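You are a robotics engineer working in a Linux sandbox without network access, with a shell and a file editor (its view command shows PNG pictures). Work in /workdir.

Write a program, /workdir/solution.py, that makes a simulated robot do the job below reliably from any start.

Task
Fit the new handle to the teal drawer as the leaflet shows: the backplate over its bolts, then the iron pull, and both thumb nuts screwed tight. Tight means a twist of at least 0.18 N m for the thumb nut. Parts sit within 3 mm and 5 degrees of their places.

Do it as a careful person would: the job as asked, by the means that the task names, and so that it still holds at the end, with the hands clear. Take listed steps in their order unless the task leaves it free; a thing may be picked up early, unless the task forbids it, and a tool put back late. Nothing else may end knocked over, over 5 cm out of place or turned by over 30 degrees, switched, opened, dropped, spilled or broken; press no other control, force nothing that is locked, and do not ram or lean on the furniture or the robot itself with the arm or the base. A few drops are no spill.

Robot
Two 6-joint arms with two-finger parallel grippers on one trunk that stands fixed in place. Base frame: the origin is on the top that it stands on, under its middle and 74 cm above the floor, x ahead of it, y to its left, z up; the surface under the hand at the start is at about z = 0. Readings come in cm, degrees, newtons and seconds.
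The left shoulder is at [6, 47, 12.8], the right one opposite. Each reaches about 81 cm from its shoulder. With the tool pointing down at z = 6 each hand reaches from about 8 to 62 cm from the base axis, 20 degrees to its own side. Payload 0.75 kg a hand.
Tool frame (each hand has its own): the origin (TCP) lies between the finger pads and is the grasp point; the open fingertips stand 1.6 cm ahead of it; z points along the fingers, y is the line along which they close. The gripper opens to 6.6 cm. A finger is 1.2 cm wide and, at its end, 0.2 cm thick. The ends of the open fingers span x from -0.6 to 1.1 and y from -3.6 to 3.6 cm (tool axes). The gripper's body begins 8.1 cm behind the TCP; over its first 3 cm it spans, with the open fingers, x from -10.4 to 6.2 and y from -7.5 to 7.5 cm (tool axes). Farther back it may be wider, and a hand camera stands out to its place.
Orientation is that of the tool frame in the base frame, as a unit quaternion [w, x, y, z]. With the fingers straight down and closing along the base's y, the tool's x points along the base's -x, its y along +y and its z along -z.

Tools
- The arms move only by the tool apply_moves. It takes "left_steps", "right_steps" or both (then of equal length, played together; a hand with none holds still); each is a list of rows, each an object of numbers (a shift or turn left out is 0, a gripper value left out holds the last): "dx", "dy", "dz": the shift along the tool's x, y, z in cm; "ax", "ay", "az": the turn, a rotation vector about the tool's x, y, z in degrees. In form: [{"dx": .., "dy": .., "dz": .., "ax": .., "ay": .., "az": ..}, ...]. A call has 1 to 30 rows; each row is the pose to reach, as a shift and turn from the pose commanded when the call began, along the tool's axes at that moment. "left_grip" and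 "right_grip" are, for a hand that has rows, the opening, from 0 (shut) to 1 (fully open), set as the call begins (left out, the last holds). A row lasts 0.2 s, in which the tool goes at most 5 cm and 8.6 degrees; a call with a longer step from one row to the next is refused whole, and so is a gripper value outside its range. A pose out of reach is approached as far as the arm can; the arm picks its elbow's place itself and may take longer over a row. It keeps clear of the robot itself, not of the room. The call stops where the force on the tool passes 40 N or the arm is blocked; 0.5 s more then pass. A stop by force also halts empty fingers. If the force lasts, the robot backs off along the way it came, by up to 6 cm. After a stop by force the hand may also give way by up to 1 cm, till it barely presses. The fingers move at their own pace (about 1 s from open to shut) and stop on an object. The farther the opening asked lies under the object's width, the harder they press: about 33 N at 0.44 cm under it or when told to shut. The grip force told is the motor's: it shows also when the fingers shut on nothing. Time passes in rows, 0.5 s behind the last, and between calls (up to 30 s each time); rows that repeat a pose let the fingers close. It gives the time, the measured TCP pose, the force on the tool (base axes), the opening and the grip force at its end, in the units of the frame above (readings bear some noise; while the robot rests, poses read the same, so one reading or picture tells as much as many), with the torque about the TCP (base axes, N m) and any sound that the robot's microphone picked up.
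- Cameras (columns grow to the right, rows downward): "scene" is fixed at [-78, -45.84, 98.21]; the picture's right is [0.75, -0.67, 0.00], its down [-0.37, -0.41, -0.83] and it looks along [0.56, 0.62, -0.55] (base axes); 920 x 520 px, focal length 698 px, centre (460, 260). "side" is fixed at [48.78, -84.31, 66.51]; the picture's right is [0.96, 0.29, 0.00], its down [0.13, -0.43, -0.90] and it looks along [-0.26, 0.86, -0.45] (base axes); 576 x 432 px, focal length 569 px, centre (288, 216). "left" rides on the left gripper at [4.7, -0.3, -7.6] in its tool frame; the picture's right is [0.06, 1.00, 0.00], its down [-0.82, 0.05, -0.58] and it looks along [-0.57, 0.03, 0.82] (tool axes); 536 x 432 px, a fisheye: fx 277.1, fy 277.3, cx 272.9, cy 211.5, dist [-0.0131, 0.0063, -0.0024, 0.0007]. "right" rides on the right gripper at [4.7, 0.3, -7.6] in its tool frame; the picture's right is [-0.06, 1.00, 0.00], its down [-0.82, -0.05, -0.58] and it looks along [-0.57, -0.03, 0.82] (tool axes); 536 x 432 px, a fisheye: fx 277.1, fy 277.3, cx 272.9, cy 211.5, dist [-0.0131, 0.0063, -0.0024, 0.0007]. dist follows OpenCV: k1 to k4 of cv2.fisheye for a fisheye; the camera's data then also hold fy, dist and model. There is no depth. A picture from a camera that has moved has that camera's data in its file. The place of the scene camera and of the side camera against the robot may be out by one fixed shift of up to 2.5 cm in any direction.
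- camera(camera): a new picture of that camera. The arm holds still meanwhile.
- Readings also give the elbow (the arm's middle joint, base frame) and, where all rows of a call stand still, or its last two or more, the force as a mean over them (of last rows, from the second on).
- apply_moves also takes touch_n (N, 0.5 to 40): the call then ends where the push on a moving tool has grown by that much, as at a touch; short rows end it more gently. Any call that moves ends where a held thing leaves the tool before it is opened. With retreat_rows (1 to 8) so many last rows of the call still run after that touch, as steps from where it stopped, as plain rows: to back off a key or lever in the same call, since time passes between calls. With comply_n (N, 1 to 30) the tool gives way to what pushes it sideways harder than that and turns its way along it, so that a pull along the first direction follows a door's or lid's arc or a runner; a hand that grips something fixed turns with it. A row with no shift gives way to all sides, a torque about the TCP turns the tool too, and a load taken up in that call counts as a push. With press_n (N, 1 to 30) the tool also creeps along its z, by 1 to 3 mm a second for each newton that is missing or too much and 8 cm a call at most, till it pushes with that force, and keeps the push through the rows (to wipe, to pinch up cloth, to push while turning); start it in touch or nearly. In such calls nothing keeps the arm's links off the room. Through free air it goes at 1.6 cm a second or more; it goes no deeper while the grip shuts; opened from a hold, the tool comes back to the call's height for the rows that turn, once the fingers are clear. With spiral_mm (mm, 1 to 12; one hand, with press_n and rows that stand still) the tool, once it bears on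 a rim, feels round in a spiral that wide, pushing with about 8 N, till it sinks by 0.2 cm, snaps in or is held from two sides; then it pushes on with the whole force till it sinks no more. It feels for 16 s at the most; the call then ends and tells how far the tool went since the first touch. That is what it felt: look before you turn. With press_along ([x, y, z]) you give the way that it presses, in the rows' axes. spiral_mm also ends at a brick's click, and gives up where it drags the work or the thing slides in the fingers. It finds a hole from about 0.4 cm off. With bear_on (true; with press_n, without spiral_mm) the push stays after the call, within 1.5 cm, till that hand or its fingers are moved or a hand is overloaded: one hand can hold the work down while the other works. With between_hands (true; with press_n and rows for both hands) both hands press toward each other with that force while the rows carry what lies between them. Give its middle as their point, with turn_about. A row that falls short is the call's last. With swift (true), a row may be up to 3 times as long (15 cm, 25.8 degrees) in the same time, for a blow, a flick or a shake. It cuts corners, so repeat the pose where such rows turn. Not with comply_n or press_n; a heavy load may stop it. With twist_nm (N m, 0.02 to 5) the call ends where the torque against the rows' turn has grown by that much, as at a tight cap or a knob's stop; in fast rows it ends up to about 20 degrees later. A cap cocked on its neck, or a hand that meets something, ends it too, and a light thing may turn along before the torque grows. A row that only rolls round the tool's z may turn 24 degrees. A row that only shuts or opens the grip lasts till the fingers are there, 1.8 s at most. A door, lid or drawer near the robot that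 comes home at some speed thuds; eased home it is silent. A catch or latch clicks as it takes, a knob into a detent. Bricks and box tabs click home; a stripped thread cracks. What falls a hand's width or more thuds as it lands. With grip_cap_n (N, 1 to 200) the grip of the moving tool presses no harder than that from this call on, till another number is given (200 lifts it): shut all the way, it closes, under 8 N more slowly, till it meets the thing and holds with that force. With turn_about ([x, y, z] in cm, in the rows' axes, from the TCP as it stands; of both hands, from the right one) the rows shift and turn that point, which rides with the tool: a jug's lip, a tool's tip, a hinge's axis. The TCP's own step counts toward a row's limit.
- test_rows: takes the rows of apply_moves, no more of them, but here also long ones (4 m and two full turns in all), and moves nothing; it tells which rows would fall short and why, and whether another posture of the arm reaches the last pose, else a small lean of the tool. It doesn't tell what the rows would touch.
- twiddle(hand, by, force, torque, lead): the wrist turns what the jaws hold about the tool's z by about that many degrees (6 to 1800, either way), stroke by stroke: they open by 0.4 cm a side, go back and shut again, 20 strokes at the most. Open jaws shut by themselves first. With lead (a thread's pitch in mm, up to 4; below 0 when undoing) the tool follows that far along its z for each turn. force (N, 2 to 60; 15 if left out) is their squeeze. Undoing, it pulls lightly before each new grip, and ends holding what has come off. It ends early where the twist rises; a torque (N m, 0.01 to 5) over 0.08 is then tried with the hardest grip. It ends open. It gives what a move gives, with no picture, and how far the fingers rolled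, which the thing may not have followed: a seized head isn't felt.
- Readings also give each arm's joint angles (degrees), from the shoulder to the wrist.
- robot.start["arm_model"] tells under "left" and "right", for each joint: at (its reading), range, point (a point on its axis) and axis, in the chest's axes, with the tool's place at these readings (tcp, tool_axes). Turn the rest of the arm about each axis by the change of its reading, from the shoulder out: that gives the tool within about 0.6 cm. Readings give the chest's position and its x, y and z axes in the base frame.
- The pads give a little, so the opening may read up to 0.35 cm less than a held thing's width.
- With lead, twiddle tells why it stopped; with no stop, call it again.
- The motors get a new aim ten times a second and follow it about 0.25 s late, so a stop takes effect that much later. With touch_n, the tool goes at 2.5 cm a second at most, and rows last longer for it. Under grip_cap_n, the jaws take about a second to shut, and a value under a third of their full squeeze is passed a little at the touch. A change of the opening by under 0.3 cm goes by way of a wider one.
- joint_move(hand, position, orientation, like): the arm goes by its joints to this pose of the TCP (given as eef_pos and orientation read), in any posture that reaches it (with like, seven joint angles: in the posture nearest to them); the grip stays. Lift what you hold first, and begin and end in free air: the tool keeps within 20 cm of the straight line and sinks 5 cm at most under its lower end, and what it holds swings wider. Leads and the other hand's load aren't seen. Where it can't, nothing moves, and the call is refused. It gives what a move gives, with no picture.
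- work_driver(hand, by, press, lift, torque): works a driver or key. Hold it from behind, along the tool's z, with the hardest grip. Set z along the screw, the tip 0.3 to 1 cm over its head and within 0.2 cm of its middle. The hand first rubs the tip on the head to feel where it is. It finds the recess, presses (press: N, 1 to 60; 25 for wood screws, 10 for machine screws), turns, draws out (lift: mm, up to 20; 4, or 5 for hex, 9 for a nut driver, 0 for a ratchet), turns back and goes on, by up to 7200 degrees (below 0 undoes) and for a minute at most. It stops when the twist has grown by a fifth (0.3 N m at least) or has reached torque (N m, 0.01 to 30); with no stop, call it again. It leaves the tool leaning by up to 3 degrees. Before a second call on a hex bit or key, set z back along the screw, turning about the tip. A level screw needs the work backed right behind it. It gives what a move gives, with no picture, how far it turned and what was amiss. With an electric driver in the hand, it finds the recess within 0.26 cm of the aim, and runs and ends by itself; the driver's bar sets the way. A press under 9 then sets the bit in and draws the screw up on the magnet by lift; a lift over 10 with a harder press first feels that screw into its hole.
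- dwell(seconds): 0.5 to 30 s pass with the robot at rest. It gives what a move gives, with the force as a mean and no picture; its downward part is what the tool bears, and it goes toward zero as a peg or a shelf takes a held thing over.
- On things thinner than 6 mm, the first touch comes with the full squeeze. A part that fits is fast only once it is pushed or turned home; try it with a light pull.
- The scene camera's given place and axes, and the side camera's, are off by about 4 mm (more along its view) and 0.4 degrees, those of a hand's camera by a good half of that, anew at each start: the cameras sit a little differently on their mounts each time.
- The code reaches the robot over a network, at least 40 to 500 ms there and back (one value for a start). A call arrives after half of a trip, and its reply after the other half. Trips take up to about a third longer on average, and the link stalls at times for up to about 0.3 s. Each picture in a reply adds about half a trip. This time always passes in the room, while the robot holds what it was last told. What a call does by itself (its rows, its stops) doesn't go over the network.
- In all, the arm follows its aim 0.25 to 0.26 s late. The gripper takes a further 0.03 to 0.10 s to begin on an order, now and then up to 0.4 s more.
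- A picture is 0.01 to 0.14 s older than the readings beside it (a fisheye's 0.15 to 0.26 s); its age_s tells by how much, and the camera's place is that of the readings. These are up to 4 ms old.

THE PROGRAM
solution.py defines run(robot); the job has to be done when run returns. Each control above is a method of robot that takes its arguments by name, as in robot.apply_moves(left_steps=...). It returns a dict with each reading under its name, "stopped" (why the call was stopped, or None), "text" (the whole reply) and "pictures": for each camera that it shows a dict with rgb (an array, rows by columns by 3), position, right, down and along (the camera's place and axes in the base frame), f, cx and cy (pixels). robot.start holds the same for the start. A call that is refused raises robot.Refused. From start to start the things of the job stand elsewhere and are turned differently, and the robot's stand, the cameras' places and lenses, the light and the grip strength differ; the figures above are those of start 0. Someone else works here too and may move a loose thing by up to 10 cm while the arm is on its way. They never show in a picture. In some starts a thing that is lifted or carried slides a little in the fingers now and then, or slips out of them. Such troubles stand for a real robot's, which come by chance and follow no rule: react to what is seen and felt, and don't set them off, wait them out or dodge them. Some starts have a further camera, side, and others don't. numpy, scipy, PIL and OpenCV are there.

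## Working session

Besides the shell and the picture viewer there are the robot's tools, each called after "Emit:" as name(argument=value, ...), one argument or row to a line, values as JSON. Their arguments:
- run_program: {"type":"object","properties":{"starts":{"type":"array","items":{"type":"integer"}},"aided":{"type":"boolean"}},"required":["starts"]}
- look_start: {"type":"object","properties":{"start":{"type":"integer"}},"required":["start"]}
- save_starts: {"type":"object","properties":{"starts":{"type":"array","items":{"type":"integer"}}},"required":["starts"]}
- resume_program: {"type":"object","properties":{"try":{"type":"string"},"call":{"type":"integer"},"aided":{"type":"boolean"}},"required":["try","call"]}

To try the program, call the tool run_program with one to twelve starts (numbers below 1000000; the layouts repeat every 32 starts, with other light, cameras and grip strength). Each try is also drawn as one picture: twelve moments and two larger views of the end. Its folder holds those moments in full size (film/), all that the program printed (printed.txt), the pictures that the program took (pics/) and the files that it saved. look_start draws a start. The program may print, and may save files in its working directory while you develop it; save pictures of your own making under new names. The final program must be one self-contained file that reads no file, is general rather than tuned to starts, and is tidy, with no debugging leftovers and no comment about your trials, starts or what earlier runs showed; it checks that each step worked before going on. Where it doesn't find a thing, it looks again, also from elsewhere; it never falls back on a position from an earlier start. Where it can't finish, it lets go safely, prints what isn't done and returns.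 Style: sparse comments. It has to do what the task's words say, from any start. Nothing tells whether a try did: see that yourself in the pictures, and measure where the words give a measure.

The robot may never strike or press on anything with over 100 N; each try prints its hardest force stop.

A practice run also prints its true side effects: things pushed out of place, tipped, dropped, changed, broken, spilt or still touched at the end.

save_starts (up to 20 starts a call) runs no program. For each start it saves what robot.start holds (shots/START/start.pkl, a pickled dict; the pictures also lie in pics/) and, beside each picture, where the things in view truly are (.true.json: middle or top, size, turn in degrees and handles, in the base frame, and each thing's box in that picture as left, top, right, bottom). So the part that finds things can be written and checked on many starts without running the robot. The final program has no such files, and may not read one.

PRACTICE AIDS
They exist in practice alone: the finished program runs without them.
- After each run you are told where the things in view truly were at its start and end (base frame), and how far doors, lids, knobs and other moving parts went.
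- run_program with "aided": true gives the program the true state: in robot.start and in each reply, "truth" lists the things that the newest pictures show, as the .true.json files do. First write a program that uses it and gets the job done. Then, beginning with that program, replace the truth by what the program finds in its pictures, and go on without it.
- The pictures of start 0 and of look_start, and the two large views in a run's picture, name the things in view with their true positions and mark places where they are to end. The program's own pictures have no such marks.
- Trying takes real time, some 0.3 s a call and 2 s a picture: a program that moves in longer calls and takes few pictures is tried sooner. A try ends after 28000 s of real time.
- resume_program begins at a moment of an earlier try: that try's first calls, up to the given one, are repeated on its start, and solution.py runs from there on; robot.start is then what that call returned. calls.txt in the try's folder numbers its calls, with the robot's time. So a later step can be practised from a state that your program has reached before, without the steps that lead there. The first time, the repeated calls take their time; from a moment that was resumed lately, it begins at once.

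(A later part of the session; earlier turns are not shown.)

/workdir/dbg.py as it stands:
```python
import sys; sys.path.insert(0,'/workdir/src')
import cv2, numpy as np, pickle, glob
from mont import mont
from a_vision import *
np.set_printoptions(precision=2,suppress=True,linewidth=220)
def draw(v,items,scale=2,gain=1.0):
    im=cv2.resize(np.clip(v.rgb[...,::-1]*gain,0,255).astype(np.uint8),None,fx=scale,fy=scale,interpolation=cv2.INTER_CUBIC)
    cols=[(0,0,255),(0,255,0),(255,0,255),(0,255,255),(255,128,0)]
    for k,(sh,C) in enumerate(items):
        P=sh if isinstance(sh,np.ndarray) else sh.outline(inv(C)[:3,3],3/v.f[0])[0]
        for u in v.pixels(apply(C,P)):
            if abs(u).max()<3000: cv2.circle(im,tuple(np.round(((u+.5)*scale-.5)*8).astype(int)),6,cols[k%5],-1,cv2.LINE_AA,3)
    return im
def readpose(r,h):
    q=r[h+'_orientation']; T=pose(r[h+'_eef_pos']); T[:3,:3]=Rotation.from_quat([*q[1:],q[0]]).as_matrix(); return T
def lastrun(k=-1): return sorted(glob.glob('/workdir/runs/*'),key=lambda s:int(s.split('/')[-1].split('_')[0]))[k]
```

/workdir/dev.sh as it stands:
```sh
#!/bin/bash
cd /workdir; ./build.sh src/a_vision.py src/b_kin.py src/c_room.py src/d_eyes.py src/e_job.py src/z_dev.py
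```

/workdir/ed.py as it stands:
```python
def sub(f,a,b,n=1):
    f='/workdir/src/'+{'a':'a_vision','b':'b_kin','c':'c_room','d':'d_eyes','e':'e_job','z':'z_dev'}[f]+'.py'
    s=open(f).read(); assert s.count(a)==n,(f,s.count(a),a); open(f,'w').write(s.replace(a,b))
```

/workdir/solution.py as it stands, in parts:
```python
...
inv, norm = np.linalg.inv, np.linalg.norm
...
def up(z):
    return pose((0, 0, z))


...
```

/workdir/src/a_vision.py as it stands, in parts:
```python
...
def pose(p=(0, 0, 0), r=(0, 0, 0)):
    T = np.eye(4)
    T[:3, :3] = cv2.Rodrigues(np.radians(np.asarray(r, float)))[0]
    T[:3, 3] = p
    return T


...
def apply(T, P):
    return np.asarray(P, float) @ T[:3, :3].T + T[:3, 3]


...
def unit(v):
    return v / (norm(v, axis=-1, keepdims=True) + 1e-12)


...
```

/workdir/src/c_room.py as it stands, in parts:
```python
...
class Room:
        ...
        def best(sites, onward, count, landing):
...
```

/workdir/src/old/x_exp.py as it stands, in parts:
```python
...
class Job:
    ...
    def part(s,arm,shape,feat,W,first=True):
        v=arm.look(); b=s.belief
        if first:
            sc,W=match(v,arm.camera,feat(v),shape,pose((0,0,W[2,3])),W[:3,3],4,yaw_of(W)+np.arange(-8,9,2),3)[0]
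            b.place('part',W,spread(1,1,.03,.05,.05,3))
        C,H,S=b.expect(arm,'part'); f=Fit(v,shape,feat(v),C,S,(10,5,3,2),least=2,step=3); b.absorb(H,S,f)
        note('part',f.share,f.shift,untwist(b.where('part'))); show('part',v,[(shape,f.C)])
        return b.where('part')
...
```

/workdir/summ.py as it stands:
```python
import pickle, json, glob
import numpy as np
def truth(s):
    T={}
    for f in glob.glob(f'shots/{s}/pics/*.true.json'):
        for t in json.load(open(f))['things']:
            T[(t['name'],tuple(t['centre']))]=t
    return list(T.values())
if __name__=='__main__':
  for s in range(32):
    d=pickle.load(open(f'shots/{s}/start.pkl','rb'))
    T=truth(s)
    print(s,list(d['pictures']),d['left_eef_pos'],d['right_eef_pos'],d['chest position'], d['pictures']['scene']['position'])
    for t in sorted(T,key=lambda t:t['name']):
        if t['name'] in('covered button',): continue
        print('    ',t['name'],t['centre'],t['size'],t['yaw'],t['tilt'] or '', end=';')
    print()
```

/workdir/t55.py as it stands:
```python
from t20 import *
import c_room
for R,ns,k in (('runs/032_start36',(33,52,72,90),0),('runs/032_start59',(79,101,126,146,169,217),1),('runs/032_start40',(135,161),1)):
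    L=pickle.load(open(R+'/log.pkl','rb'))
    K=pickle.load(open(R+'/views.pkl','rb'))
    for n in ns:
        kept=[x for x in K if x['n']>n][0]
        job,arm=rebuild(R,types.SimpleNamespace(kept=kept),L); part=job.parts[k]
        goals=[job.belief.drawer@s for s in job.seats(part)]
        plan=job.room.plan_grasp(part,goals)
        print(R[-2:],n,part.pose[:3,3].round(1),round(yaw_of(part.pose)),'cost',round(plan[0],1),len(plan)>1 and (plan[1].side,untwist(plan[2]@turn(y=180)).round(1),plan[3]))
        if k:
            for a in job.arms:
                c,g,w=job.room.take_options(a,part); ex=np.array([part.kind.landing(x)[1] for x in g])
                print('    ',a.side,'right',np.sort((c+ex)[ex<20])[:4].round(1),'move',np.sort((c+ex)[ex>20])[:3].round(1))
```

```bash
cd /workdir && cat > /tmp/e.py <<'EOF'
from ed import sub
sub('c','''        return pivot @ pose(r=-(rest + askew) * unit(axis)) @ inv(pivot) @ grasp, rest / 2 + (askew / 10) ** 2
''','''        lie = pivot @ pose(r=-(rest + askew) * unit(axis)) @ inv(pivot)
        return up(-apply(lie, self.section)[:, 2].min()) @ lie @ grasp, rest / 2 + (askew / 10) ** 2
''')
sub('c','''        def best(sites, onward, count, landing):''','''        def best(sites, onward, ranks, landing):''')
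sub('c','np.argsort(costs + extra)[:count]','np.argsort(costs + extra)[ranks]')
sub('c','''goals, 0, None, lambda grasp: (grasp, 0))''','''goals, 0, slice(None), lambda grasp: (grasp, 0))''')
sub('c','''            plan = min(plan, best(sites, onward[:, None], 10, part.kind.landing), key=lambda plan: plan[0])
''','''            for rank in range(0, 50, 10):
                if rank == 0 or plan[0] == np.inf:
                    other = best(sites, onward[:, None], slice(rank, rank + 10), part.kind.landing)
                    plan = min(plan, other, key=lambda plan: plan[0])
''')
EOF
PYTHONPATH=. python3 /tmp/e.py && python3 t55.py | grep -v "^   "; cat t43.py | head -30; cp plan_new.txt plan_old.txt; (time python3 t16.py) 2>&1 | tail -5
```

```text
36 33 [38.7 28.6  0.2] 97 cost 11.5 ('left', array([  2.3,  -0. ,   1.6,  54.1,  -0. , 171.7]), np.float64(5.2))
36 52 [37.7 32.5  0.2] 102 cost 7.0 ('left', array([ 0.8,  0. ,  1.4,  0. , 24. ,  0. ]), np.float64(6.6))
36 72 [41.5 36.9  0.3] 82 cost 19.8 ('left', array([-3.8,  0. ,  1.3,  0. , -0. ,  0. ]), np.float64(6.6))
36 90 [43.6 36.3  0.3] 83 cost 17.0 ('left', array([-3.8,  0. ,  1.3,  0. , -0. ,  0. ]), np.float64(6.6))
59 79 [25.3 30.8  1.2] 1 cost 83.5 ('left', array([  0.2,   0.8,   3.1, -99. ,  -0. ,   0. ]), np.float64(3.6))
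59 101 [29.8 40.9  1.1] 3 cost 56.3 ('left', array([ -1.6,   1.5,   3.4, -80.7,  -9.9,   8.5]), np.float64(2.6))
59 126 [16.8 -7.9  1.3] 42 cost 59.6 ('right', array([  0.2,   1.3,   3.4, -81. ,  -0. ,   0. ]), np.float64(2.6))
59 146 [18.  -6.7  1.3] 26 cost 83.5 ('left', array([  0.4,   0.8,   3.1, -98.6,   8.9, -10.4]), np.float64(3.6))
59 169 [31.5 36.6  1.1] 47 cost 54.0 ('left', array([   1. ,    1.3,    3.4,   13.7, -111.5, -130.5]), np.float64(2.6))
59 217 [15.6 -7.8  1.2] 49 cost 58.8 ('left', array([  1.9,   1.5,   3.4,  26.2, 105.5, 123.5]), np.float64(2.6))
40 135 [10.  25.2  0.9] 0 cost 76.0 ('left', array([  2. ,   1.4,   3.4, -80.7,   9.9,  -8.5]), np.float64(2.1))
40 161 [10.5 24.2  0.9] 0 cost 60.2 ('left', array([  1.1,   1.5,   3.4, -79.7, -19.8,  16.9]), np.float64(2.1))
from t16 import *
def settle(kind,X):
    t=tilt_of(X); lie=kind.topples[0] if kind is not THUMB_NUT else kind.topples[0 if t<76 else 1 if t<110 else 2]
    c=min((turn(z=a)@lie@R for a in range(0,360,3) for R in kind.turns),key=lambda Y:norm((Y-X)[:3,:3]))
    return pose([*(apply(X,(0,0,1))-apply(c,(0,0,1)))[:2],0])@c
def one(a):
    s,k,lie=a; job=setup(s); room=job.room; p=job.parts[k]; rng=np.random.default_rng(s*7+k+lie*1000)
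    for q in job.parts[:k]: q.fitted=job.seats(q)[0]; q.pose=job.belief.drawer@q.fitted
    a,b=p.pose[:3,3]*[1,1,0],job.belief.drawer[:3,3]*[1,1,0]
    while 1:
        W=pose(a+(b-a)*rng.random()**2+[*rng.normal(0,5,2),0],(0,0,rng.uniform(0,360) if k>1 else yaw_of(p.pose)+rng.normal(0,30)))@(p.kind.topples[lie-1] if lie else np.eye(4))
        if min(x.distance(apply(W,p.kind.points)+[0,0,.1]).min() for x in room.in_sight()+room.loose(p))>.2 and W[0,3]>0: break
    p.pose=W; out=f'{s} {p.kind.name} {tilt_of(W):.0f} {W[:2,3].round()} d{room.drawer_box().distance(apply(W,(0,0,p.kind.grip_height))):.1f}'; goals=[job.belief.drawer@x for x in job.seats(p)]
    for i in range(5):
        try: c,arm,G,w=room.plan_grasp(p,goals)
        except ValueError:
            c,*r=room.plan_drag(p)
            if c==np.inf: return out+' FAIL'
            out+=f' DRAG {lean(p.pose@r[1])} {r[2].round()}'; p.pose=pose(r[2])@p.pose; continue
        arm.load,arm.hold,arm.taken=p,inv(G),inv(G); out+=f' | {arm.side[0]}{c:.0f} {lean(p.pose@G)}'
        if not p.toppled and room.best_site(arm,G,goals) is not None: return out
        W,T=room.plan_set_down(arm,goals); X=T@inv(G); t=tilt_of(X); arm.load=None; out+=f' >{lean(T)} t{t:.0f}'
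        p.pose=W if t<35 else settle(p.kind,X)
        out+=f' {p.pose[:2,3].round()}'
    return out+' LOOP'
if __name__=='__main__':
    for k,lie,n in eval(sys.argv[1]):
        R=Pool(2).map(one,[(s,k,lie) for s in range(n)]); bad=[r for r in R if 'FAIL' in r or 'LOOP' in r or 'DRAG' in r]
        print(k,lie,len(bad),'of',n,'bad; e.g.',[r for r in R if r not in bad][:1]); [print('   ',r[:170]) for r in bad[:9]]
31 | L3 p24 | L6 p-35 | R2 p-12 sr | R0 sr

real	1m10.890s
user	2m5.321s
sys	0m1.269s
```

```bash
cd /workdir && python3 t16.py > plan_new.txt; diff plan_old.txt plan_new.txt; grep -c . plan_new.txt; grep -ciE "fail|error" plan_new.txt; python3 t43.py "((1,1,32),(2,2,16),(2,3,16))" | cut -c1-200; ./dev.sh && echo built
```

```text
32
0
1 1 5 of 32 bad; e.g. ['0 pull 99 [36. 22.] d10.3 | l47 p0 r18 >p0 r-56 t25 [34. -2.] | l0 p0 r0']
    4 pull 99 [23. 44.] d19.9 DRAG p-24 r0 [7. 0. 0.] | l92 p12 r0 >p12 r4 t95 [ 8. 24.] | r57 p24 r18 >p24 r-56 t25 [ 10. -10.] | l1 p12 r0
    7 pull 99 [41. 43.] d32.8 DRAG p-12 r0 [-6. -3.  0.] | l84 p0 r0 >p0 r4 t95 [ 8. 16.] | l47 p0 r-18 >p0 r56 t25 [38. 30.] | l2 p12 r12
    15 pull 99 [23. 16.] d2.2 DRAG p-35 r0 [0. 7. 0.] | l87 p0 r0 >p0 r-4 t95 [12. 24.] | l97 p0 r0 >p0 r-4 t95 [30. 45.] | l44 p0 r18 >p0 r-56 t25 [18. 26.] | l0 p0 r0
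    23 pull 99 [24. 45.] d23.7 DRAG p-12 r0 [ 6. -4.  0.] | l103 p0 r0 >p0 r4 t95 [ 8. 24.] | r72 p24 r18 >p24 r-56 t25 [ 10. -10.] | l1 p12 r0
    31 pull 99 [34. 13.] d3.8 DRAG p-24 r0 [0. 7. 0.] | l59 p24 r18 >p24 r-56 t25 [14. 14.] | r2 p12 r0
2 2 0 of 16 bad; e.g. ['0 thumb nut 90 [34.  9.] d10.1 | l26 p34 r0 >p-36 r0 t20 [30. -2.] | l0 p0 r0']
2 3 0 of 16 bad; e.g. ['0 thumb nut 180 [40. -3.] d18.5 | r70 p-36 r0 >p42 r0 t102 [34.  5.] | l26 p44 r0 >p-36 r-5 t10 [30. -6.] | l1 p-12 r0']
built
```

Emit:
run_program(
  starts=[96,97,98,99,101,102,103,116],
)

```text
start 96: the program ran to its end; ended at 610 s after 321 calls; force stops 0; side effects: none; picture: runs/033_start96/film.png
truly, at the start (base frame, cm): painted drawer middle [19.6, 13.5, 8.5], turned 73.0 degrees; enamel backplate middle [24.9, 40.4, 1.6], turned 16.0 degrees; iron pull middle [37.6, 21.6, 2.0], turned 75.0 degrees; thumb nut middle [27.6, -17.7, 0.8], turned -36.0 degrees; thumb nut middle [41.9, -0.5, 0.8], turned 10.0 degrees; wooden rest middle [24.9, 40.4, 0.7], turned -74.0 degrees; covered button middle [31.7, -32.3, 2.1], turned 90.0 degrees; covered button middle [26.1, -32.3, 2.1], turned 90.0 degrees; padded ottoman lid middle [34.5, -60.0, 2.5], turned -90.0 degrees; covered button middle [37.3, -32.3, 2.1], turned 90.0 degrees; covered button middle [31.7, -26.7, 2.1], turned 90.0 degrees; button block middle [34.5, -29.5, 1.1], turned -90.0 degrees; covered button middle [26.1, -26.7, 2.1], turned 90.0 degrees; covered button middle [37.3, -26.7, 2.1], turned 90.0 degrees; leaflet middle [58.0, 15.2, 13.3], turned -91.0 degrees; covered button middle [42.9, -26.7, 2.1], turned 90.0 degrees
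truly, at the end (base frame, cm): painted drawer middle [19.4, 13.5, 8.5], turned 72.0 degrees; enamel backplate middle [19.4, 13.4, 15.2], turned -108.0 degrees; iron pull middle [19.4, 13.5, 17.4], turned 72.0 degrees; thumb nut middle [21.8, 21.1, 16.7], turned -152.0 degrees; thumb nut middle [16.9, 5.9, 16.7], turned -166.0 degrees; wooden rest middle [24.9, 40.4, 0.7], turned -74.0 degrees; covered button middle [31.7, -32.3, 2.1], turned 90.0 degrees; covered button middle [26.1, -32.3, 2.1], turned 90.0 degrees; padded ottoman lid middle [34.5, -60.0, 2.5], turned -90.0 degrees; covered button middle [37.3, -32.3, 2.1], turned 90.0 degrees; covered button middle [31.7, -26.7, 2.1], turned 90.0 degrees; button block middle [34.5, -29.5, 1.1], turned -90.0 degrees; covered button middle [26.1, -26.7, 2.1], turned 90.0 degrees; covered button middle [37.3, -26.7, 2.1], turned 90.0 degrees; covered button middle [42.9, -26.7, 2.1], turned 90.0 degrees; leaflet middle [61.9, -60.0, 13.3], turned -90.0 degrees

start 97: the program ran to its end; ended at 689 s after 370 calls; force stops 0; side effects: none; picture: runs/033_start97/film.png
truly, at the start (base frame, cm): painted drawer middle [28.0, 10.1, 8.5], turned -169.0 degrees; enamel backplate middle [31.3, 25.8, 1.6], turned 4.0 degrees; iron pull middle [32.7, 36.5, 2.0], turned 174.0 degrees; thumb nut middle [30.3, -10.7, 0.8], turned 59.0 degrees; thumb nut middle [25.1, -21.3, 0.8], turned 149.0 degrees; wooden rest middle [31.3, 25.8, 0.7], turned -86.0 degrees; covered button middle [31.7, -42.3, 2.1], turned 90.0 degrees; covered button middle [26.1, -42.3, 2.1], turned 90.0 degrees; covered button middle [37.3, -42.3, 2.1], turned 90.0 degrees; covered button middle [31.7, -36.7, 2.1],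 turned 90.0 degrees; covered button middle [26.1, -36.7, 2.1], turned 90.0 degrees; covered button middle [37.3, -36.7, 2.1], turned 90.0 degrees; button block middle [34.5, -39.5, 1.1], turned -90.0 degrees; covered button middle [42.9, -36.7, 2.1], turned 90.0 degrees; padded ottoman lid middle [34.5, -70.0, 2.5], turned -90.0 degrees
truly, at the end (base frame, cm): painted drawer middle [28.0, 10.5, 8.5], turned -171.0 degrees; enamel backplate middle [28.1, 10.5, 15.2], turned 9.0 degrees; iron pull middle [28.0, 10.4, 17.4], turned -171.0 degrees; thumb nut middle [20.1, 9.2, 16.7], turned -168.0 degrees; thumb nut middle [35.9, 11.8, 16.7], turned -87.0 degrees; covered button middle [26.1, -42.3, 2.1], turned 90.0 degrees; covered button middle [31.7, -42.3, 2.1], turned 90.0 degrees; covered button middle [26.1, -36.7, 2.1], turned 90.0 degrees; covered button middle [31.7, -36.7, 2.1], turned 90.0 degrees; covered button middle [37.3, -42.3, 2.1], turned 90.0 degrees; covered button middle [37.3, -36.7, 2.1], turned 90.0 degrees; button block middle [34.5, -39.5, 1.1], turned -90.0 degrees; covered button middle [42.9, -36.7, 2.1], turned 90.0 degrees; wooden rest middle [31.3, 25.8, 0.7], turned -86.0 degrees; padded ottoman lid middle [34.5, -70.0, 2.5], turned -90.0 degrees

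start 98: the program ran to its end; ended at 688 s after 373 calls; force stops 0; side effects: none; picture: runs/033_start98/film.png
truly, at the start (base frame, cm): painted drawer middle [21.8, 7.5, 8.5], turned 53.0 degrees; enamel backplate middle [30.2, 29.9, 1.6], turned -2.0 degrees; iron pull middle [29.7, 45.0, 2.0], turned 133.0 degrees; thumb nut middle [22.0, -21.7, 0.8], turned 171.0 degrees; thumb nut middle [3.6, -17.7, 0.8], turned -81.0 degrees; wooden rest middle [30.2, 29.9, 0.7], turned -92.0 degrees; covered button middle [32.3, -37.3, 2.1], turned 90.0 degrees; covered button middle [26.7, -37.3, 2.1], turned 90.0 degrees; covered button middle [21.1, -37.3, 2.1], turned 90.0 degrees; covered button middle [32.3, -31.7, 2.1], turned 90.0 degrees; covered button middle [26.7, -31.7, 2.1], turned 90.0 degrees; button block middle [29.5, -34.5, 1.1], turned -90.0 degrees; leaflet middle [55.7, 16.9, 13.3], turned -96.0 degrees; covered button middle [37.9, -31.7, 2.1], turned 90.0 degrees; covered button middle [21.1, -31.7, 2.1], turned 90.0 degrees; padded ottoman lid middle [29.5, -65.0, 2.5], turned -90.0 degrees
truly, at the end (base frame, cm): painted drawer middle [22.0, 7.4, 8.5], turned 53.0 degrees; enamel backplate middle [22.0, 7.3, 15.2], turned -127.0 degrees; iron pull middle [21.9, 7.3, 17.4], turned 53.0 degrees; thumb nut middle [17.1, 1.0, 16.7], turned 138.0 degrees; thumb nut middle [26.8, 13.8, 16.7], turned -116.0 degrees; covered button middle [26.7, -37.3, 2.1], turned 90.0 degrees; covered button middle [21.1, -37.3, 2.1], turned 90.0 degrees; covered button middle [32.3, -37.3, 2.1], turned 90.0 degrees; covered button middle [26.7, -31.7, 2.1], turned 90.0 degrees; covered button middle [21.1, -31.7, 2.1], turned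 90.0 degrees; covered button middle [32.3, -31.7, 2.1], turned 90.0 degrees; button block middle [29.5, -34.5, 1.1], turned -90.0 degrees; covered button middle [37.9, -31.7, 2.1], turned 90.0 degrees; wooden rest middle [30.2, 29.9, 0.7], turned -92.0 degrees; padded ottoman lid middle [29.5, -65.0, 2.5], turned -90.0 degrees; leaflet middle [56.9, -65.0, 13.3], turned -90.0 degrees

start 99: the program ran to its end; ended at 880 s after 390 calls; force stops 0; side effects: none; picture: runs/033_start99/film.png
truly, at the start (base frame, cm): painted drawer middle [32.0, 10.3, 8.5], turned -163.0 degrees; enamel backplate middle [34.0, 27.0, 1.6], turned -3.0 degrees; iron pull middle [29.9, 40.3, 2.0], turned 2.0 degrees; thumb nut middle [26.0, -25.2, 0.8], turned -58.0 degrees; thumb nut middle [30.4, -14.0, 0.8], turned -103.0 degrees; wooden rest middle [34.0, 27.0, 0.7], turned -93.0 degrees; covered button middle [31.7, -42.3, 2.1], turned 90.0 degrees; covered button middle [26.1, -42.3, 2.1], turned 90.0 degrees; covered button middle [37.3, -42.3, 2.1], turned 90.0 degrees; covered button middle [31.7, -36.7, 2.1], turned 90.0 degrees; covered button middle [26.1, -36.7, 2.1], turned 90.0 degrees; covered button middle [37.3, -36.7, 2.1], turned 90.0 degrees; button block middle [34.5, -39.5, 1.1], turned -90.0 degrees; covered button middle [42.9, -36.7, 2.1], turned 90.0 degrees; padded ottoman lid middle [34.5, -70.0, 2.5], turned -90.0 degrees
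truly, at the end (base frame, cm): painted drawer middle [31.7, 10.6, 8.5], turned -163.0 degrees; enamel backplate middle [31.8, 10.6, 15.2], turned 17.0 degrees; iron pull middle [31.7, 10.5, 17.4], turned 17.0 degrees; thumb nut middle [39.4, 12.9, 16.7], turned -50.0 degrees; thumb nut middle [24.1, 8.2, 16.7], turned 23.0 degrees; covered button middle [26.1, -42.3, 2.1], turned 90.0 degrees; covered button middle [31.7, -42.3, 2.1], turned 90.0 degrees; covered button middle [26.1, -36.7, 2.1], turned 90.0 degrees; covered button middle [31.7, -36.7, 2.1], turned 90.0 degrees; covered button middle [37.3, -42.3, 2.1], turned 90.0 degrees; covered button middle [37.3, -36.7, 2.1], turned 90.0 degrees; button block middle [34.5, -39.5, 1.1], turned -90.0 degrees; covered button middle [42.9, -36.7, 2.1], turned 90.0 degrees; wooden rest middle [34.0, 27.0, 0.7], turned -93.0 degrees; padded ottoman lid middle [34.5, -70.0, 2.5], turned -90.0 degrees

start 101: the program ran to its end; ended at 655 s after 355 calls; force stops 0; side effects: none; picture: runs/033_start101/film.png
truly, at the start (base frame, cm): painted drawer middle [26.2, 3.7, 8.5], turned -78.0 degrees; enamel backplate middle [33.5, 25.5, 1.6], turned 0.0 degrees; iron pull middle [41.9, 38.8, 2.0], turned -65.0 degrees; thumb nut middle [26.7, -17.7, 0.8], turned 117.0 degrees; thumb nut middle [38.8, -6.5, 0.8], turned -86.0 degrees; wooden rest middle [33.5, 25.5, 0.7], turned -90.0 degrees; covered button middle [31.7, -42.3, 2.1], turned 90.0 degrees; covered button middle [26.1, -42.3, 2.1], turned 90.0 degrees; covered button middle [37.3, -42.3, 2.1], turned 90.0 degrees; covered button middle [31.7, -36.7, 2.1], turned 90.0 degrees; covered button middle [26.1, -36.7, 2.1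], turned 90.0 degrees; covered button middle [37.3, -36.7, 2.1], turned 90.0 degrees; button block middle [34.5, -39.5, 1.1], turned -90.0 degrees; covered button middle [42.9, -36.7, 2.1], turned 90.0 degrees; padded ottoman lid middle [34.5, -70.0, 2.5], turned -90.0 degrees
truly, at the end (base frame, cm): painted drawer middle [26.3, 3.8, 8.5], turned -79.0 degrees; enamel backplate middle [26.4, 3.8, 15.2], turned -79.0 degrees; iron pull middle [26.3, 3.7, 17.4], turned -79.0 degrees; thumb nut middle [24.7, 11.6, 16.7], turned 88.0 degrees; thumb nut middle [27.8, -4.1, 16.7], turned -52.0 degrees; covered button middle [26.1, -42.3, 2.1], turned 90.0 degrees; covered button middle [31.7, -42.3, 2.1], turned 90.0 degrees; covered button middle [26.1, -36.7, 2.1], turned 90.0 degrees; covered button middle [31.7, -36.7, 2.1], turned 90.0 degrees; covered button middle [37.3, -42.3, 2.1], turned 90.0 degrees; covered button middle [37.3, -36.7, 2.1], turned 90.0 degrees; button block middle [34.5, -39.5, 1.1], turned -90.0 degrees; covered button middle [42.9, -36.7, 2.1], turned 90.0 degrees; wooden rest middle [33.5, 25.5, 0.7], turned -90.0 degrees; padded ottoman lid middle [34.5, -70.0, 2.5], turned -90.0 degrees

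start 102: the program ran to its end; ended at 648 s after 330 calls; force stops 0; side effects: none; picture: runs/033_start102/film.png
truly, at the start (base frame, cm): painted drawer middle [31.0, 4.6, 8.5], turned -169.0 degrees; enamel backplate middle [28.8, 22.1, 1.6], turned -19.0 degrees; iron pull middle [35.5, 44.4, 2.0], turned -71.0 degrees; thumb nut middle [36.7, -11.8, 0.8], turned -29.0 degrees; thumb nut middle [9.2, -19.6, 0.8], turned 12.0 degrees; wooden rest middle [28.8, 22.1, 0.7], turned -109.0 degrees; covered button middle [31.7, -37.3, 2.1], turned 90.0 degrees; covered button middle [26.1, -37.3, 2.1], turned 90.0 degrees; covered button middle [37.3, -37.3, 2.1], turned 90.0 degrees; covered button middle [31.7, -31.7, 2.1], turned 90.0 degrees; covered button middle [26.1, -31.7, 2.1], turned 90.0 degrees; button block middle [34.5, -34.5, 1.1], turned -90.0 degrees; covered button middle [37.3, -31.7, 2.1], turned 90.0 degrees; padded ottoman lid middle [34.5, -65.0, 2.5], turned -90.0 degrees; covered button middle [42.9, -31.7, 2.1], turned 90.0 degrees; leaflet middle [61.9, -65.0, 13.3], turned -90.0 degrees
truly, at the end (base frame, cm): painted drawer middle [30.8, 5.0, 8.5], turned -168.0 degrees; enamel backplate middle [30.9, 5.0, 15.2], turned 12.0 degrees; iron pull middle [30.9, 4.9, 17.4], turned 12.0 degrees; thumb nut middle [23.0, 3.3, 16.7], turned 77.0 degrees; thumb nut middle [38.6, 6.7, 16.7], turned 98.0 degrees; covered button middle [26.1, -37.3, 2.1], turned 90.0 degrees; covered button middle [31.7, -37.3, 2.1], turned 90.0 degrees; covered button middle [26.1, -31.7, 2.1], turned 90.0 degrees; covered button middle [37.3, -37.3, 2.1], turned 90.0 degrees; covered button middle [31.7, -31.7, 2.1], turned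 90.0 degrees; button block middle [34.5, -34.5, 1.1], turned -90.0 degrees; covered button middle [37.3, -31.7, 2.1], turned 90.0 degrees; covered button middle [42.9, -31.7, 2.1], turned 90.0 degrees; padded ottoman lid middle [34.5, -65.0, 2.5], turned -90.0 degrees; wooden rest middle [28.8, 22.2, 0.7], turned -109.0 degrees

start 103: the program ran to its end; ended at 706 s after 352 calls; force stops 0; side effects: none; picture: runs/033_start103/film.png
truly, at the start (base frame, cm): painted drawer middle [31.3, -3.2, 8.5], turned -83.0 degrees; enamel backplate middle [21.6, 27.9, 1.6], turned 8.0 degrees; iron pull middle [30.6, 35.8, 2.0], turned 174.0 degrees; thumb nut middle [21.1, -2.2, 0.8], turned 4.0 degrees; thumb nut middle [33.6, -28.3, 0.8], turned 177.0 degrees; wooden rest middle [21.6, 27.9, 0.7], turned -82.0 degrees; leaflet middle [53.5, -3.7, 13.3], turned -98.0 degrees; covered button middle [26.1, -36.7, 2.1], turned 90.0 degrees; covered button middle [31.7, -36.7, 2.1], turned 90.0 degrees; covered button middle [37.3, -36.7, 2.1], turned 90.0 degrees; covered button middle [42.9, -36.7, 2.1], turned 90.0 degrees; button block middle [34.5, -39.5, 1.1], turned -90.0 degrees; covered button middle [26.1, -42.3, 2.1], turned 90.0 degrees; covered button middle [31.7, -42.3, 2.1], turned 90.0 degrees; covered button middle [37.3, -42.3, 2.1], turned 90.0 degrees
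truly, at the end (base frame, cm): painted drawer middle [31.5, -3.1, 8.5], turned -84.0 degrees; enamel backplate middle [31.5, -3.2, 15.2], turned -84.0 degrees; iron pull middle [31.4, -3.2, 17.4], turned 96.0 degrees; thumb nut middle [32.3, -11.1, 16.7], turned 173.0 degrees; thumb nut middle [30.6, 4.8, 16.7], turned 89.0 degrees; covered button middle [26.1, -42.3, 2.1], turned 90.0 degrees; covered button middle [31.7, -42.3, 2.1], turned 90.0 degrees; covered button middle [26.1, -36.7, 2.1], turned 90.0 degrees; covered button middle [31.7, -36.7, 2.1], turned 90.0 degrees; covered button middle [37.3, -42.3, 2.1], turned 90.0 degrees; covered button middle [37.3, -36.7, 2.1], turned 90.0 degrees; button block middle [34.5, -39.5, 1.1], turned -90.0 degrees; covered button middle [42.9, -36.7, 2.1], turned 90.0 degrees; wooden rest middle [21.6, 27.9, 0.7], turned -82.0 degrees; padded ottoman lid middle [34.5, -70.0, 2.5], turned -90.0 degrees

start 116: the program ran to its end; ended at 719 s after 369 calls; force stops 0; side effects: none; picture: runs/033_start116/film.png
truly, at the start (base frame, cm): painted drawer middle [27.2, 2.1, 8.5], turned 89.0 degrees; enamel backplate middle [31.0, 27.6, 1.6], turned -2.0 degrees; iron pull middle [41.6, 6.8, 2.0], turned 84.0 degrees; thumb nut middle [26.5, -18.3, 0.8], turned -96.0 degrees; thumb nut middle [35.6, -20.8, 0.8], turned -37.0 degrees; wooden rest middle [31.0, 27.6, 0.7], turned -92.0 degrees; covered button middle [31.7, -36.7, 2.1], turned 90.0 degrees; covered button middle [26.1, -36.7, 2.1], turned 90.0 degrees; covered button middle [37.3, -36.7, 2.1], turned 90.0 degrees; covered button middle [42.9, -36.7, 2.1], turned 90.0 degrees; button block middle [34.5, -39.5, 1.1],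 turned -90.0 degrees; leaflet middle [61.5, -5.6, 13.3], turned -92.0 degrees; covered button middle [31.7, -42.3, 2.1], turned 90.0 degrees; covered button middle [26.1, -42.3, 2.1], turned 90.0 degrees; covered button middle [37.3, -42.3, 2.1], turned 90.0 degrees
truly, at the end (base frame, cm): painted drawer middle [28.0, 1.8, 8.5], turned 86.0 degrees; enamel backplate middle [28.0, 1.8, 15.2], turned -94.0 degrees; iron pull middle [28.0, 1.7, 17.4], turned 86.0 degrees; thumb nut middle [28.5, 9.8, 16.7], turned -120.0 degrees; thumb nut middle [27.5, -6.2, 16.7], turned -81.0 degrees; covered button middle [26.1, -42.3, 2.1], turned 90.0 degrees; covered button middle [31.7, -42.3, 2.1], turned 90.0 degrees; covered button middle [26.1, -36.7, 2.1], turned 90.0 degrees; covered button middle [31.7, -36.7, 2.1], turned 90.0 degrees; covered button middle [37.3, -42.3, 2.1], turned 90.0 degrees; covered button middle [37.3, -36.7, 2.1], turned 90.0 degrees; button block middle [34.5, -39.5, 1.1], turned -90.0 degrees; covered button middle [42.9, -36.7, 2.1], turned 90.0 degrees; wooden rest middle [31.0, 27.6, 0.7], turned -92.0 degrees; padded ottoman lid middle [34.5, -70.0, 2.5], turned -90.0 degrees
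```

```bash
cd /workdir; cat > sm.sh <<'EOF'
#!/bin/bash
for d in runs/$1_start*; do f=$d/notes.txt; [ -f $f ] || f=$d/printed.txt; echo "${d##*start}: $(grep -E "Twist|Trying|Stopped|Not fitted|cpu|Trace|Error|clear|heard" $f | sed 's/Twist on the thumb nut: //; s/ N m\.//; s/Trying again: the/!/; s/  */ /g' | cut -c1-60 | tr '\n' ';')"; done
EOF
chmod +x sm.sh; ./sm.sh 033; grep -h "wrench" runs/033_start9[6-9]/notes.txt | awk '{print $1, $3,$4,$5,$6}' | tr '\n' ';' | cut -c1-1800
```

```text
101: ! pull has moved;0.31;0.32;cpu 23;
102: 0.38;! thumb nut has rolled off the pads;0.37;cpu 19;
103: 0.31;0.29;cpu 21;
116: ! pull has moved;! thumb nut is not in the fingers;0.32;! thumb nut has rolled off the pads;0.37;cpu 24;
96: 0.34;0.31;cpu 19;
97: ! backplate is not in the fingers;0.32;! thumb nut has moved;0.34;cpu 28;
98: ! thumb nut has moved;0.34;0.34;cpu 24;
99: ! pull is not in the fingers;! pull is not in the fingers;0.36;0.32;cpu 29;
162 [0.14 0.14 0.21 0.21];169 [0.26 0.34] 2.64 2.49;178 [0.23 0.24 0.14 0.21];189 [0.17 0.2 0.23 0.28];288 [0.11 0.14 0.14 0.18];298 [0.18 0.24 0.28 0.27];305 [0.31] 3.09 2.49 [;314 [0.31] 3.13 2.49 [;196 [0.14 0.11 0.23 0.22];203 [0.2 0.32] 2.76 2.5;212 [0.29 0.2 0.12 0.17];334 [0.18 0.12 0.19 0.19];342 [0.18 0.24 0.3 ];348 [0.34] 3.22 2.5 [;363 [0.28 0.33] 3.26 2.48;184 [0.07 0.1 0.15 0.22];193 [0.17 0.12 0.21 0.22];201 [0.22 0.28 0.32] 2.91;217 [0.17 0.26 0.34] 2.69;349 [0.15 0.19 0.22 0.25];356 [0.25 0.34] 2.73 2.48;366 [0.22 0.1 0.17 0.26];203 [0.13 0.11 0.13 0.16];213 [0.24 0.17 0.21 0.16];223 [0.14 0.25 0.29 0.36];239 [0.23 0.21 0.3 0.33];363 [0.1 0.17 0.18 0.23];372 [0.25 0.32] 3.24 2.48;383 [0.22 0.17 0.16 0.29];
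```

View /workdir/runs/033_start116/film.png

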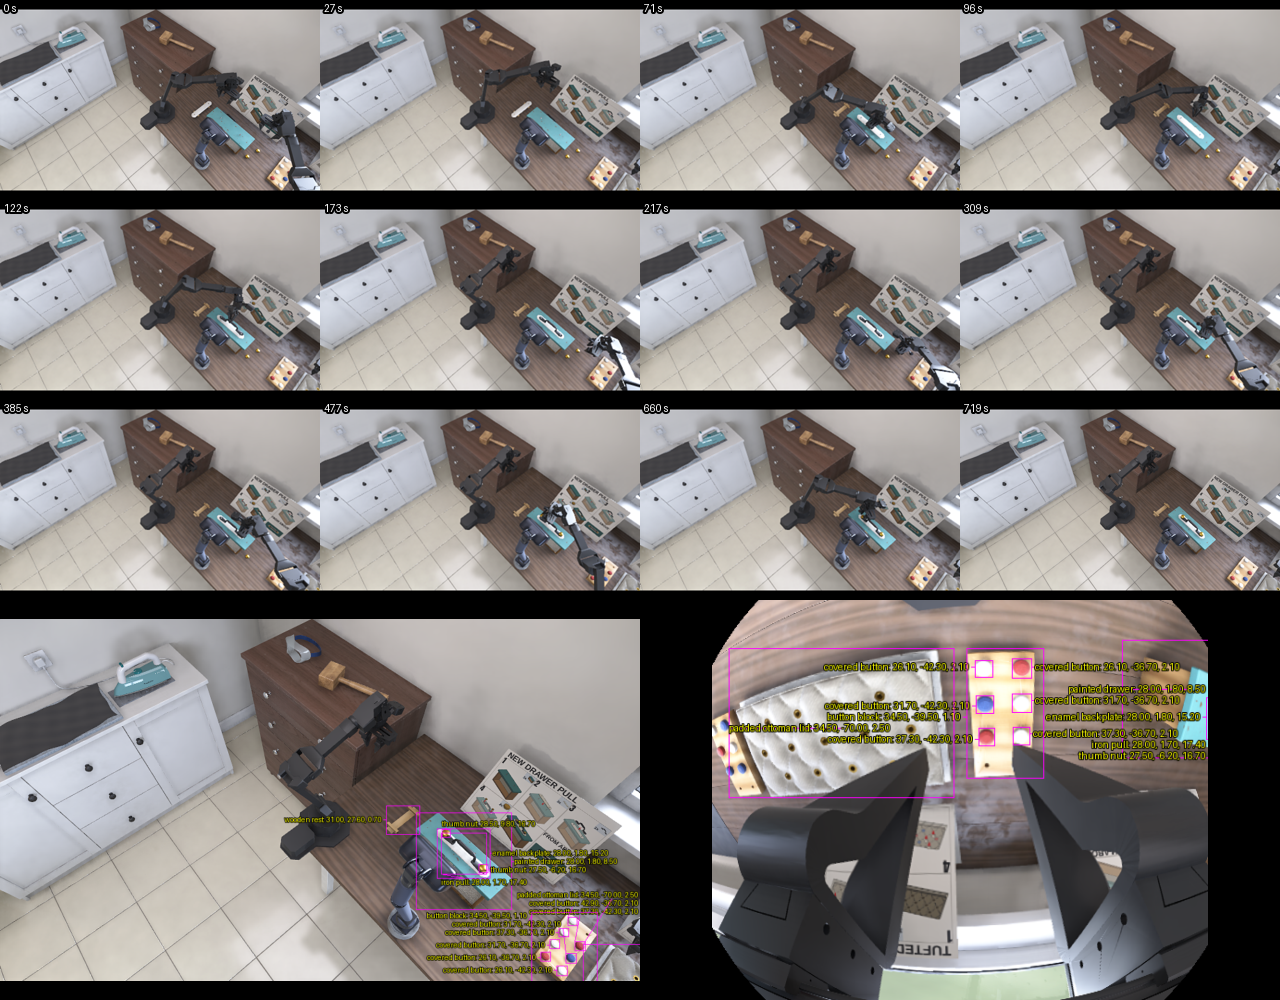

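```bash
cd /workdir && for s in 102 116; do echo == $s; grep -B22 -A6 "\^\^\^ the thumb nut has rolled" runs/033_start$s/notes.txt | grep -v " hole \|Trying" | sed 's/  */ /g' | cut -c1-130; done
```

```text
== 102
222 held 0.97 -0.02 [ 0.47 0. -1.52 48.75 -8.28 -152.88]
222 drawer 0.99 142 4 1 False [-0.03 -0.08 -0.03 0.01 -0.19 -0.36]
225 held 0.98 -0.02 [ 0.47 -0. -1.51 48.63 -8.36 -152.85]
225 drawer 1.0 159 3 1 False [-0.02 -0.05 -0.04 0. -0.1 0.01]
225 holes [ 0.24 -0.15 2.33] -2.29 []
231 held 0.98 0.01 [ 0.45 -0. -1.48 48.41 -7.69 -153.03]
231 drawer 0.99 157 4 1 False [-0.02 -0.02 -0.04 -0.06 -0.08 -0.11]
231 holes [ 0.02 -0.02 1.48] -0.28 []
233 seat? [ 0. -0. 0.] 0.0
233 seat? [ 0. -0. 0.] 0.0
233 screw left 0 -130 130 -3.21
239 drawer 0.99 253 3 1 False [ 0.01 0.1 0. 0.05 -0.1 0.28]
239 on bolt 0.96 0.2 [ 0. 0.03 1.55 -0.3 -0.44 0. ]
242 drawer 0.99 250 3 1 False [ 0.04 0.01 0.03 0.03 -0.04 0.09]
242 on bolt 0.88 0.25 [-0.01 0.06 1.59 -0.4 -0.49 0. ]
250 stroke 259 True 0.07 2.51 [7.98 0.2 1.39] [-0.04 0.03 -0.19] []
254 stroke 259 True 0.06 2.48 [8.09 0.13 1.59] [-0.04 0.15 -0.19] []
258 stroke 259 True 0.03 2.08 [8.93 0.35 1.72] [-0.06 0.26 -0.19] []
261 ^^^ the thumb nut has rolled off the pads []
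261 seat? [-0. -0. 0.04] 0.0
261 seat? [-0. -0. 0.04] 0.0
261 screw left 0 -130 130 -3.45
265 drawer 0.99 251 3 1 False [-0.09 0.4 0. 0.04 -0.06 0.97]
265 on bolt 0.91 0.19 [-0. 0.04 1.35 -0.45 -0.29 0. ]
268 drawer 0.98 250 3 1 False [ 0.01 0.03 0. 0.03 -0.07 0.03]
== 116
269 drawer 1.0 255 5 2 False [ 0.01 -0.01 0.02 -0.18 0.03 0.08]
269 holes [0.03 0.02 1.49] -2.24 []
271 seat? [-0. 0. -0.] 0.0
271 seat? [-0. 0. -0.] 0.0
271 screw left 0 -130 130 -31.79
277 drawer 1.0 219 4 3 False [-0.04 0.02 0.09 0.43 0.19 0.45]
277 on bolt 0.86 0.22 [ 0.05 0.01 1.48 -0.38 0.09 -0. ]
280 drawer 0.98 185 3 0 False [0.01 0.04 0.01 0.35 0.02 0.02]
280 on bolt 0.84 0.22 [ 0.06 0.02 1.52 -0.5 0.47 0. ]
283 stroke 260 True 0.05 2.48 [ 8. -0.22 1.51] [-0.04 -0.05 0.04] []
287 stroke 259 True 0.06 2.52 [ 8.07 -0.05 1.47] [-0.07 -0.05 -0.07] []
291 stroke 260 True 0.04 2.5 [ 8.05 -0.09 1.46] [-0.08 -0.06 -0.17] []
295 stroke 260 True 0.08 2.5 [ 8.04 -0.09 1.43] [-0.11 -0.06 -0.19] []
299 stroke 260 True 0.05 2.52 [ 8.09 -0.18 1.44] [-0.11 -0.09 -0.19] []
303 drawer 1.0 185 3 0 False [ 0.07 -0.03 0.01 0.33 0.03 -0.04]
303 on bolt 0.77 0.16 [ 0.06 0.03 1.17 -0.31 0.22 0. ]
308 stroke 260 True 0.01 2.5 [ 8.07 -0.2 1.27] [-0.05 -0.06 0.06] []
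312 stroke 260 True 0.02 2.5 [ 8.07 -0.22 1.22] [-0.11 -0.09 -0.02] []
316 stroke 260 True 0.05 2.5 [ 8.16 -0.13 1.14] [-0.11 -0.12 -0.15] []
320 stroke 130 False -0.16 2.02 [ 8.64 -0.54 1.36] [-0.07 -0.07 -0.19] []
323 ^^^ the thumb nut has rolled off the pads []
323 seat? [-0. -0. -0.38] 0.0
323 seat? [-0. -0. -0.38] 0.0
323 screw left 0 -130 130 -32.11
326 drawer 0.99 124 2 1 False [-0.34 -0.68 -0.03 0.1 -0.04 -2.51]
326 on bolt 0.9 0.15 [ 0.03 0.03 0.94 -0.34 0.16 -0. ]
329 drawer 1.0 197 3 0 False [-0. -0.02 0.02 0.26 -0.03 -0.06]
```

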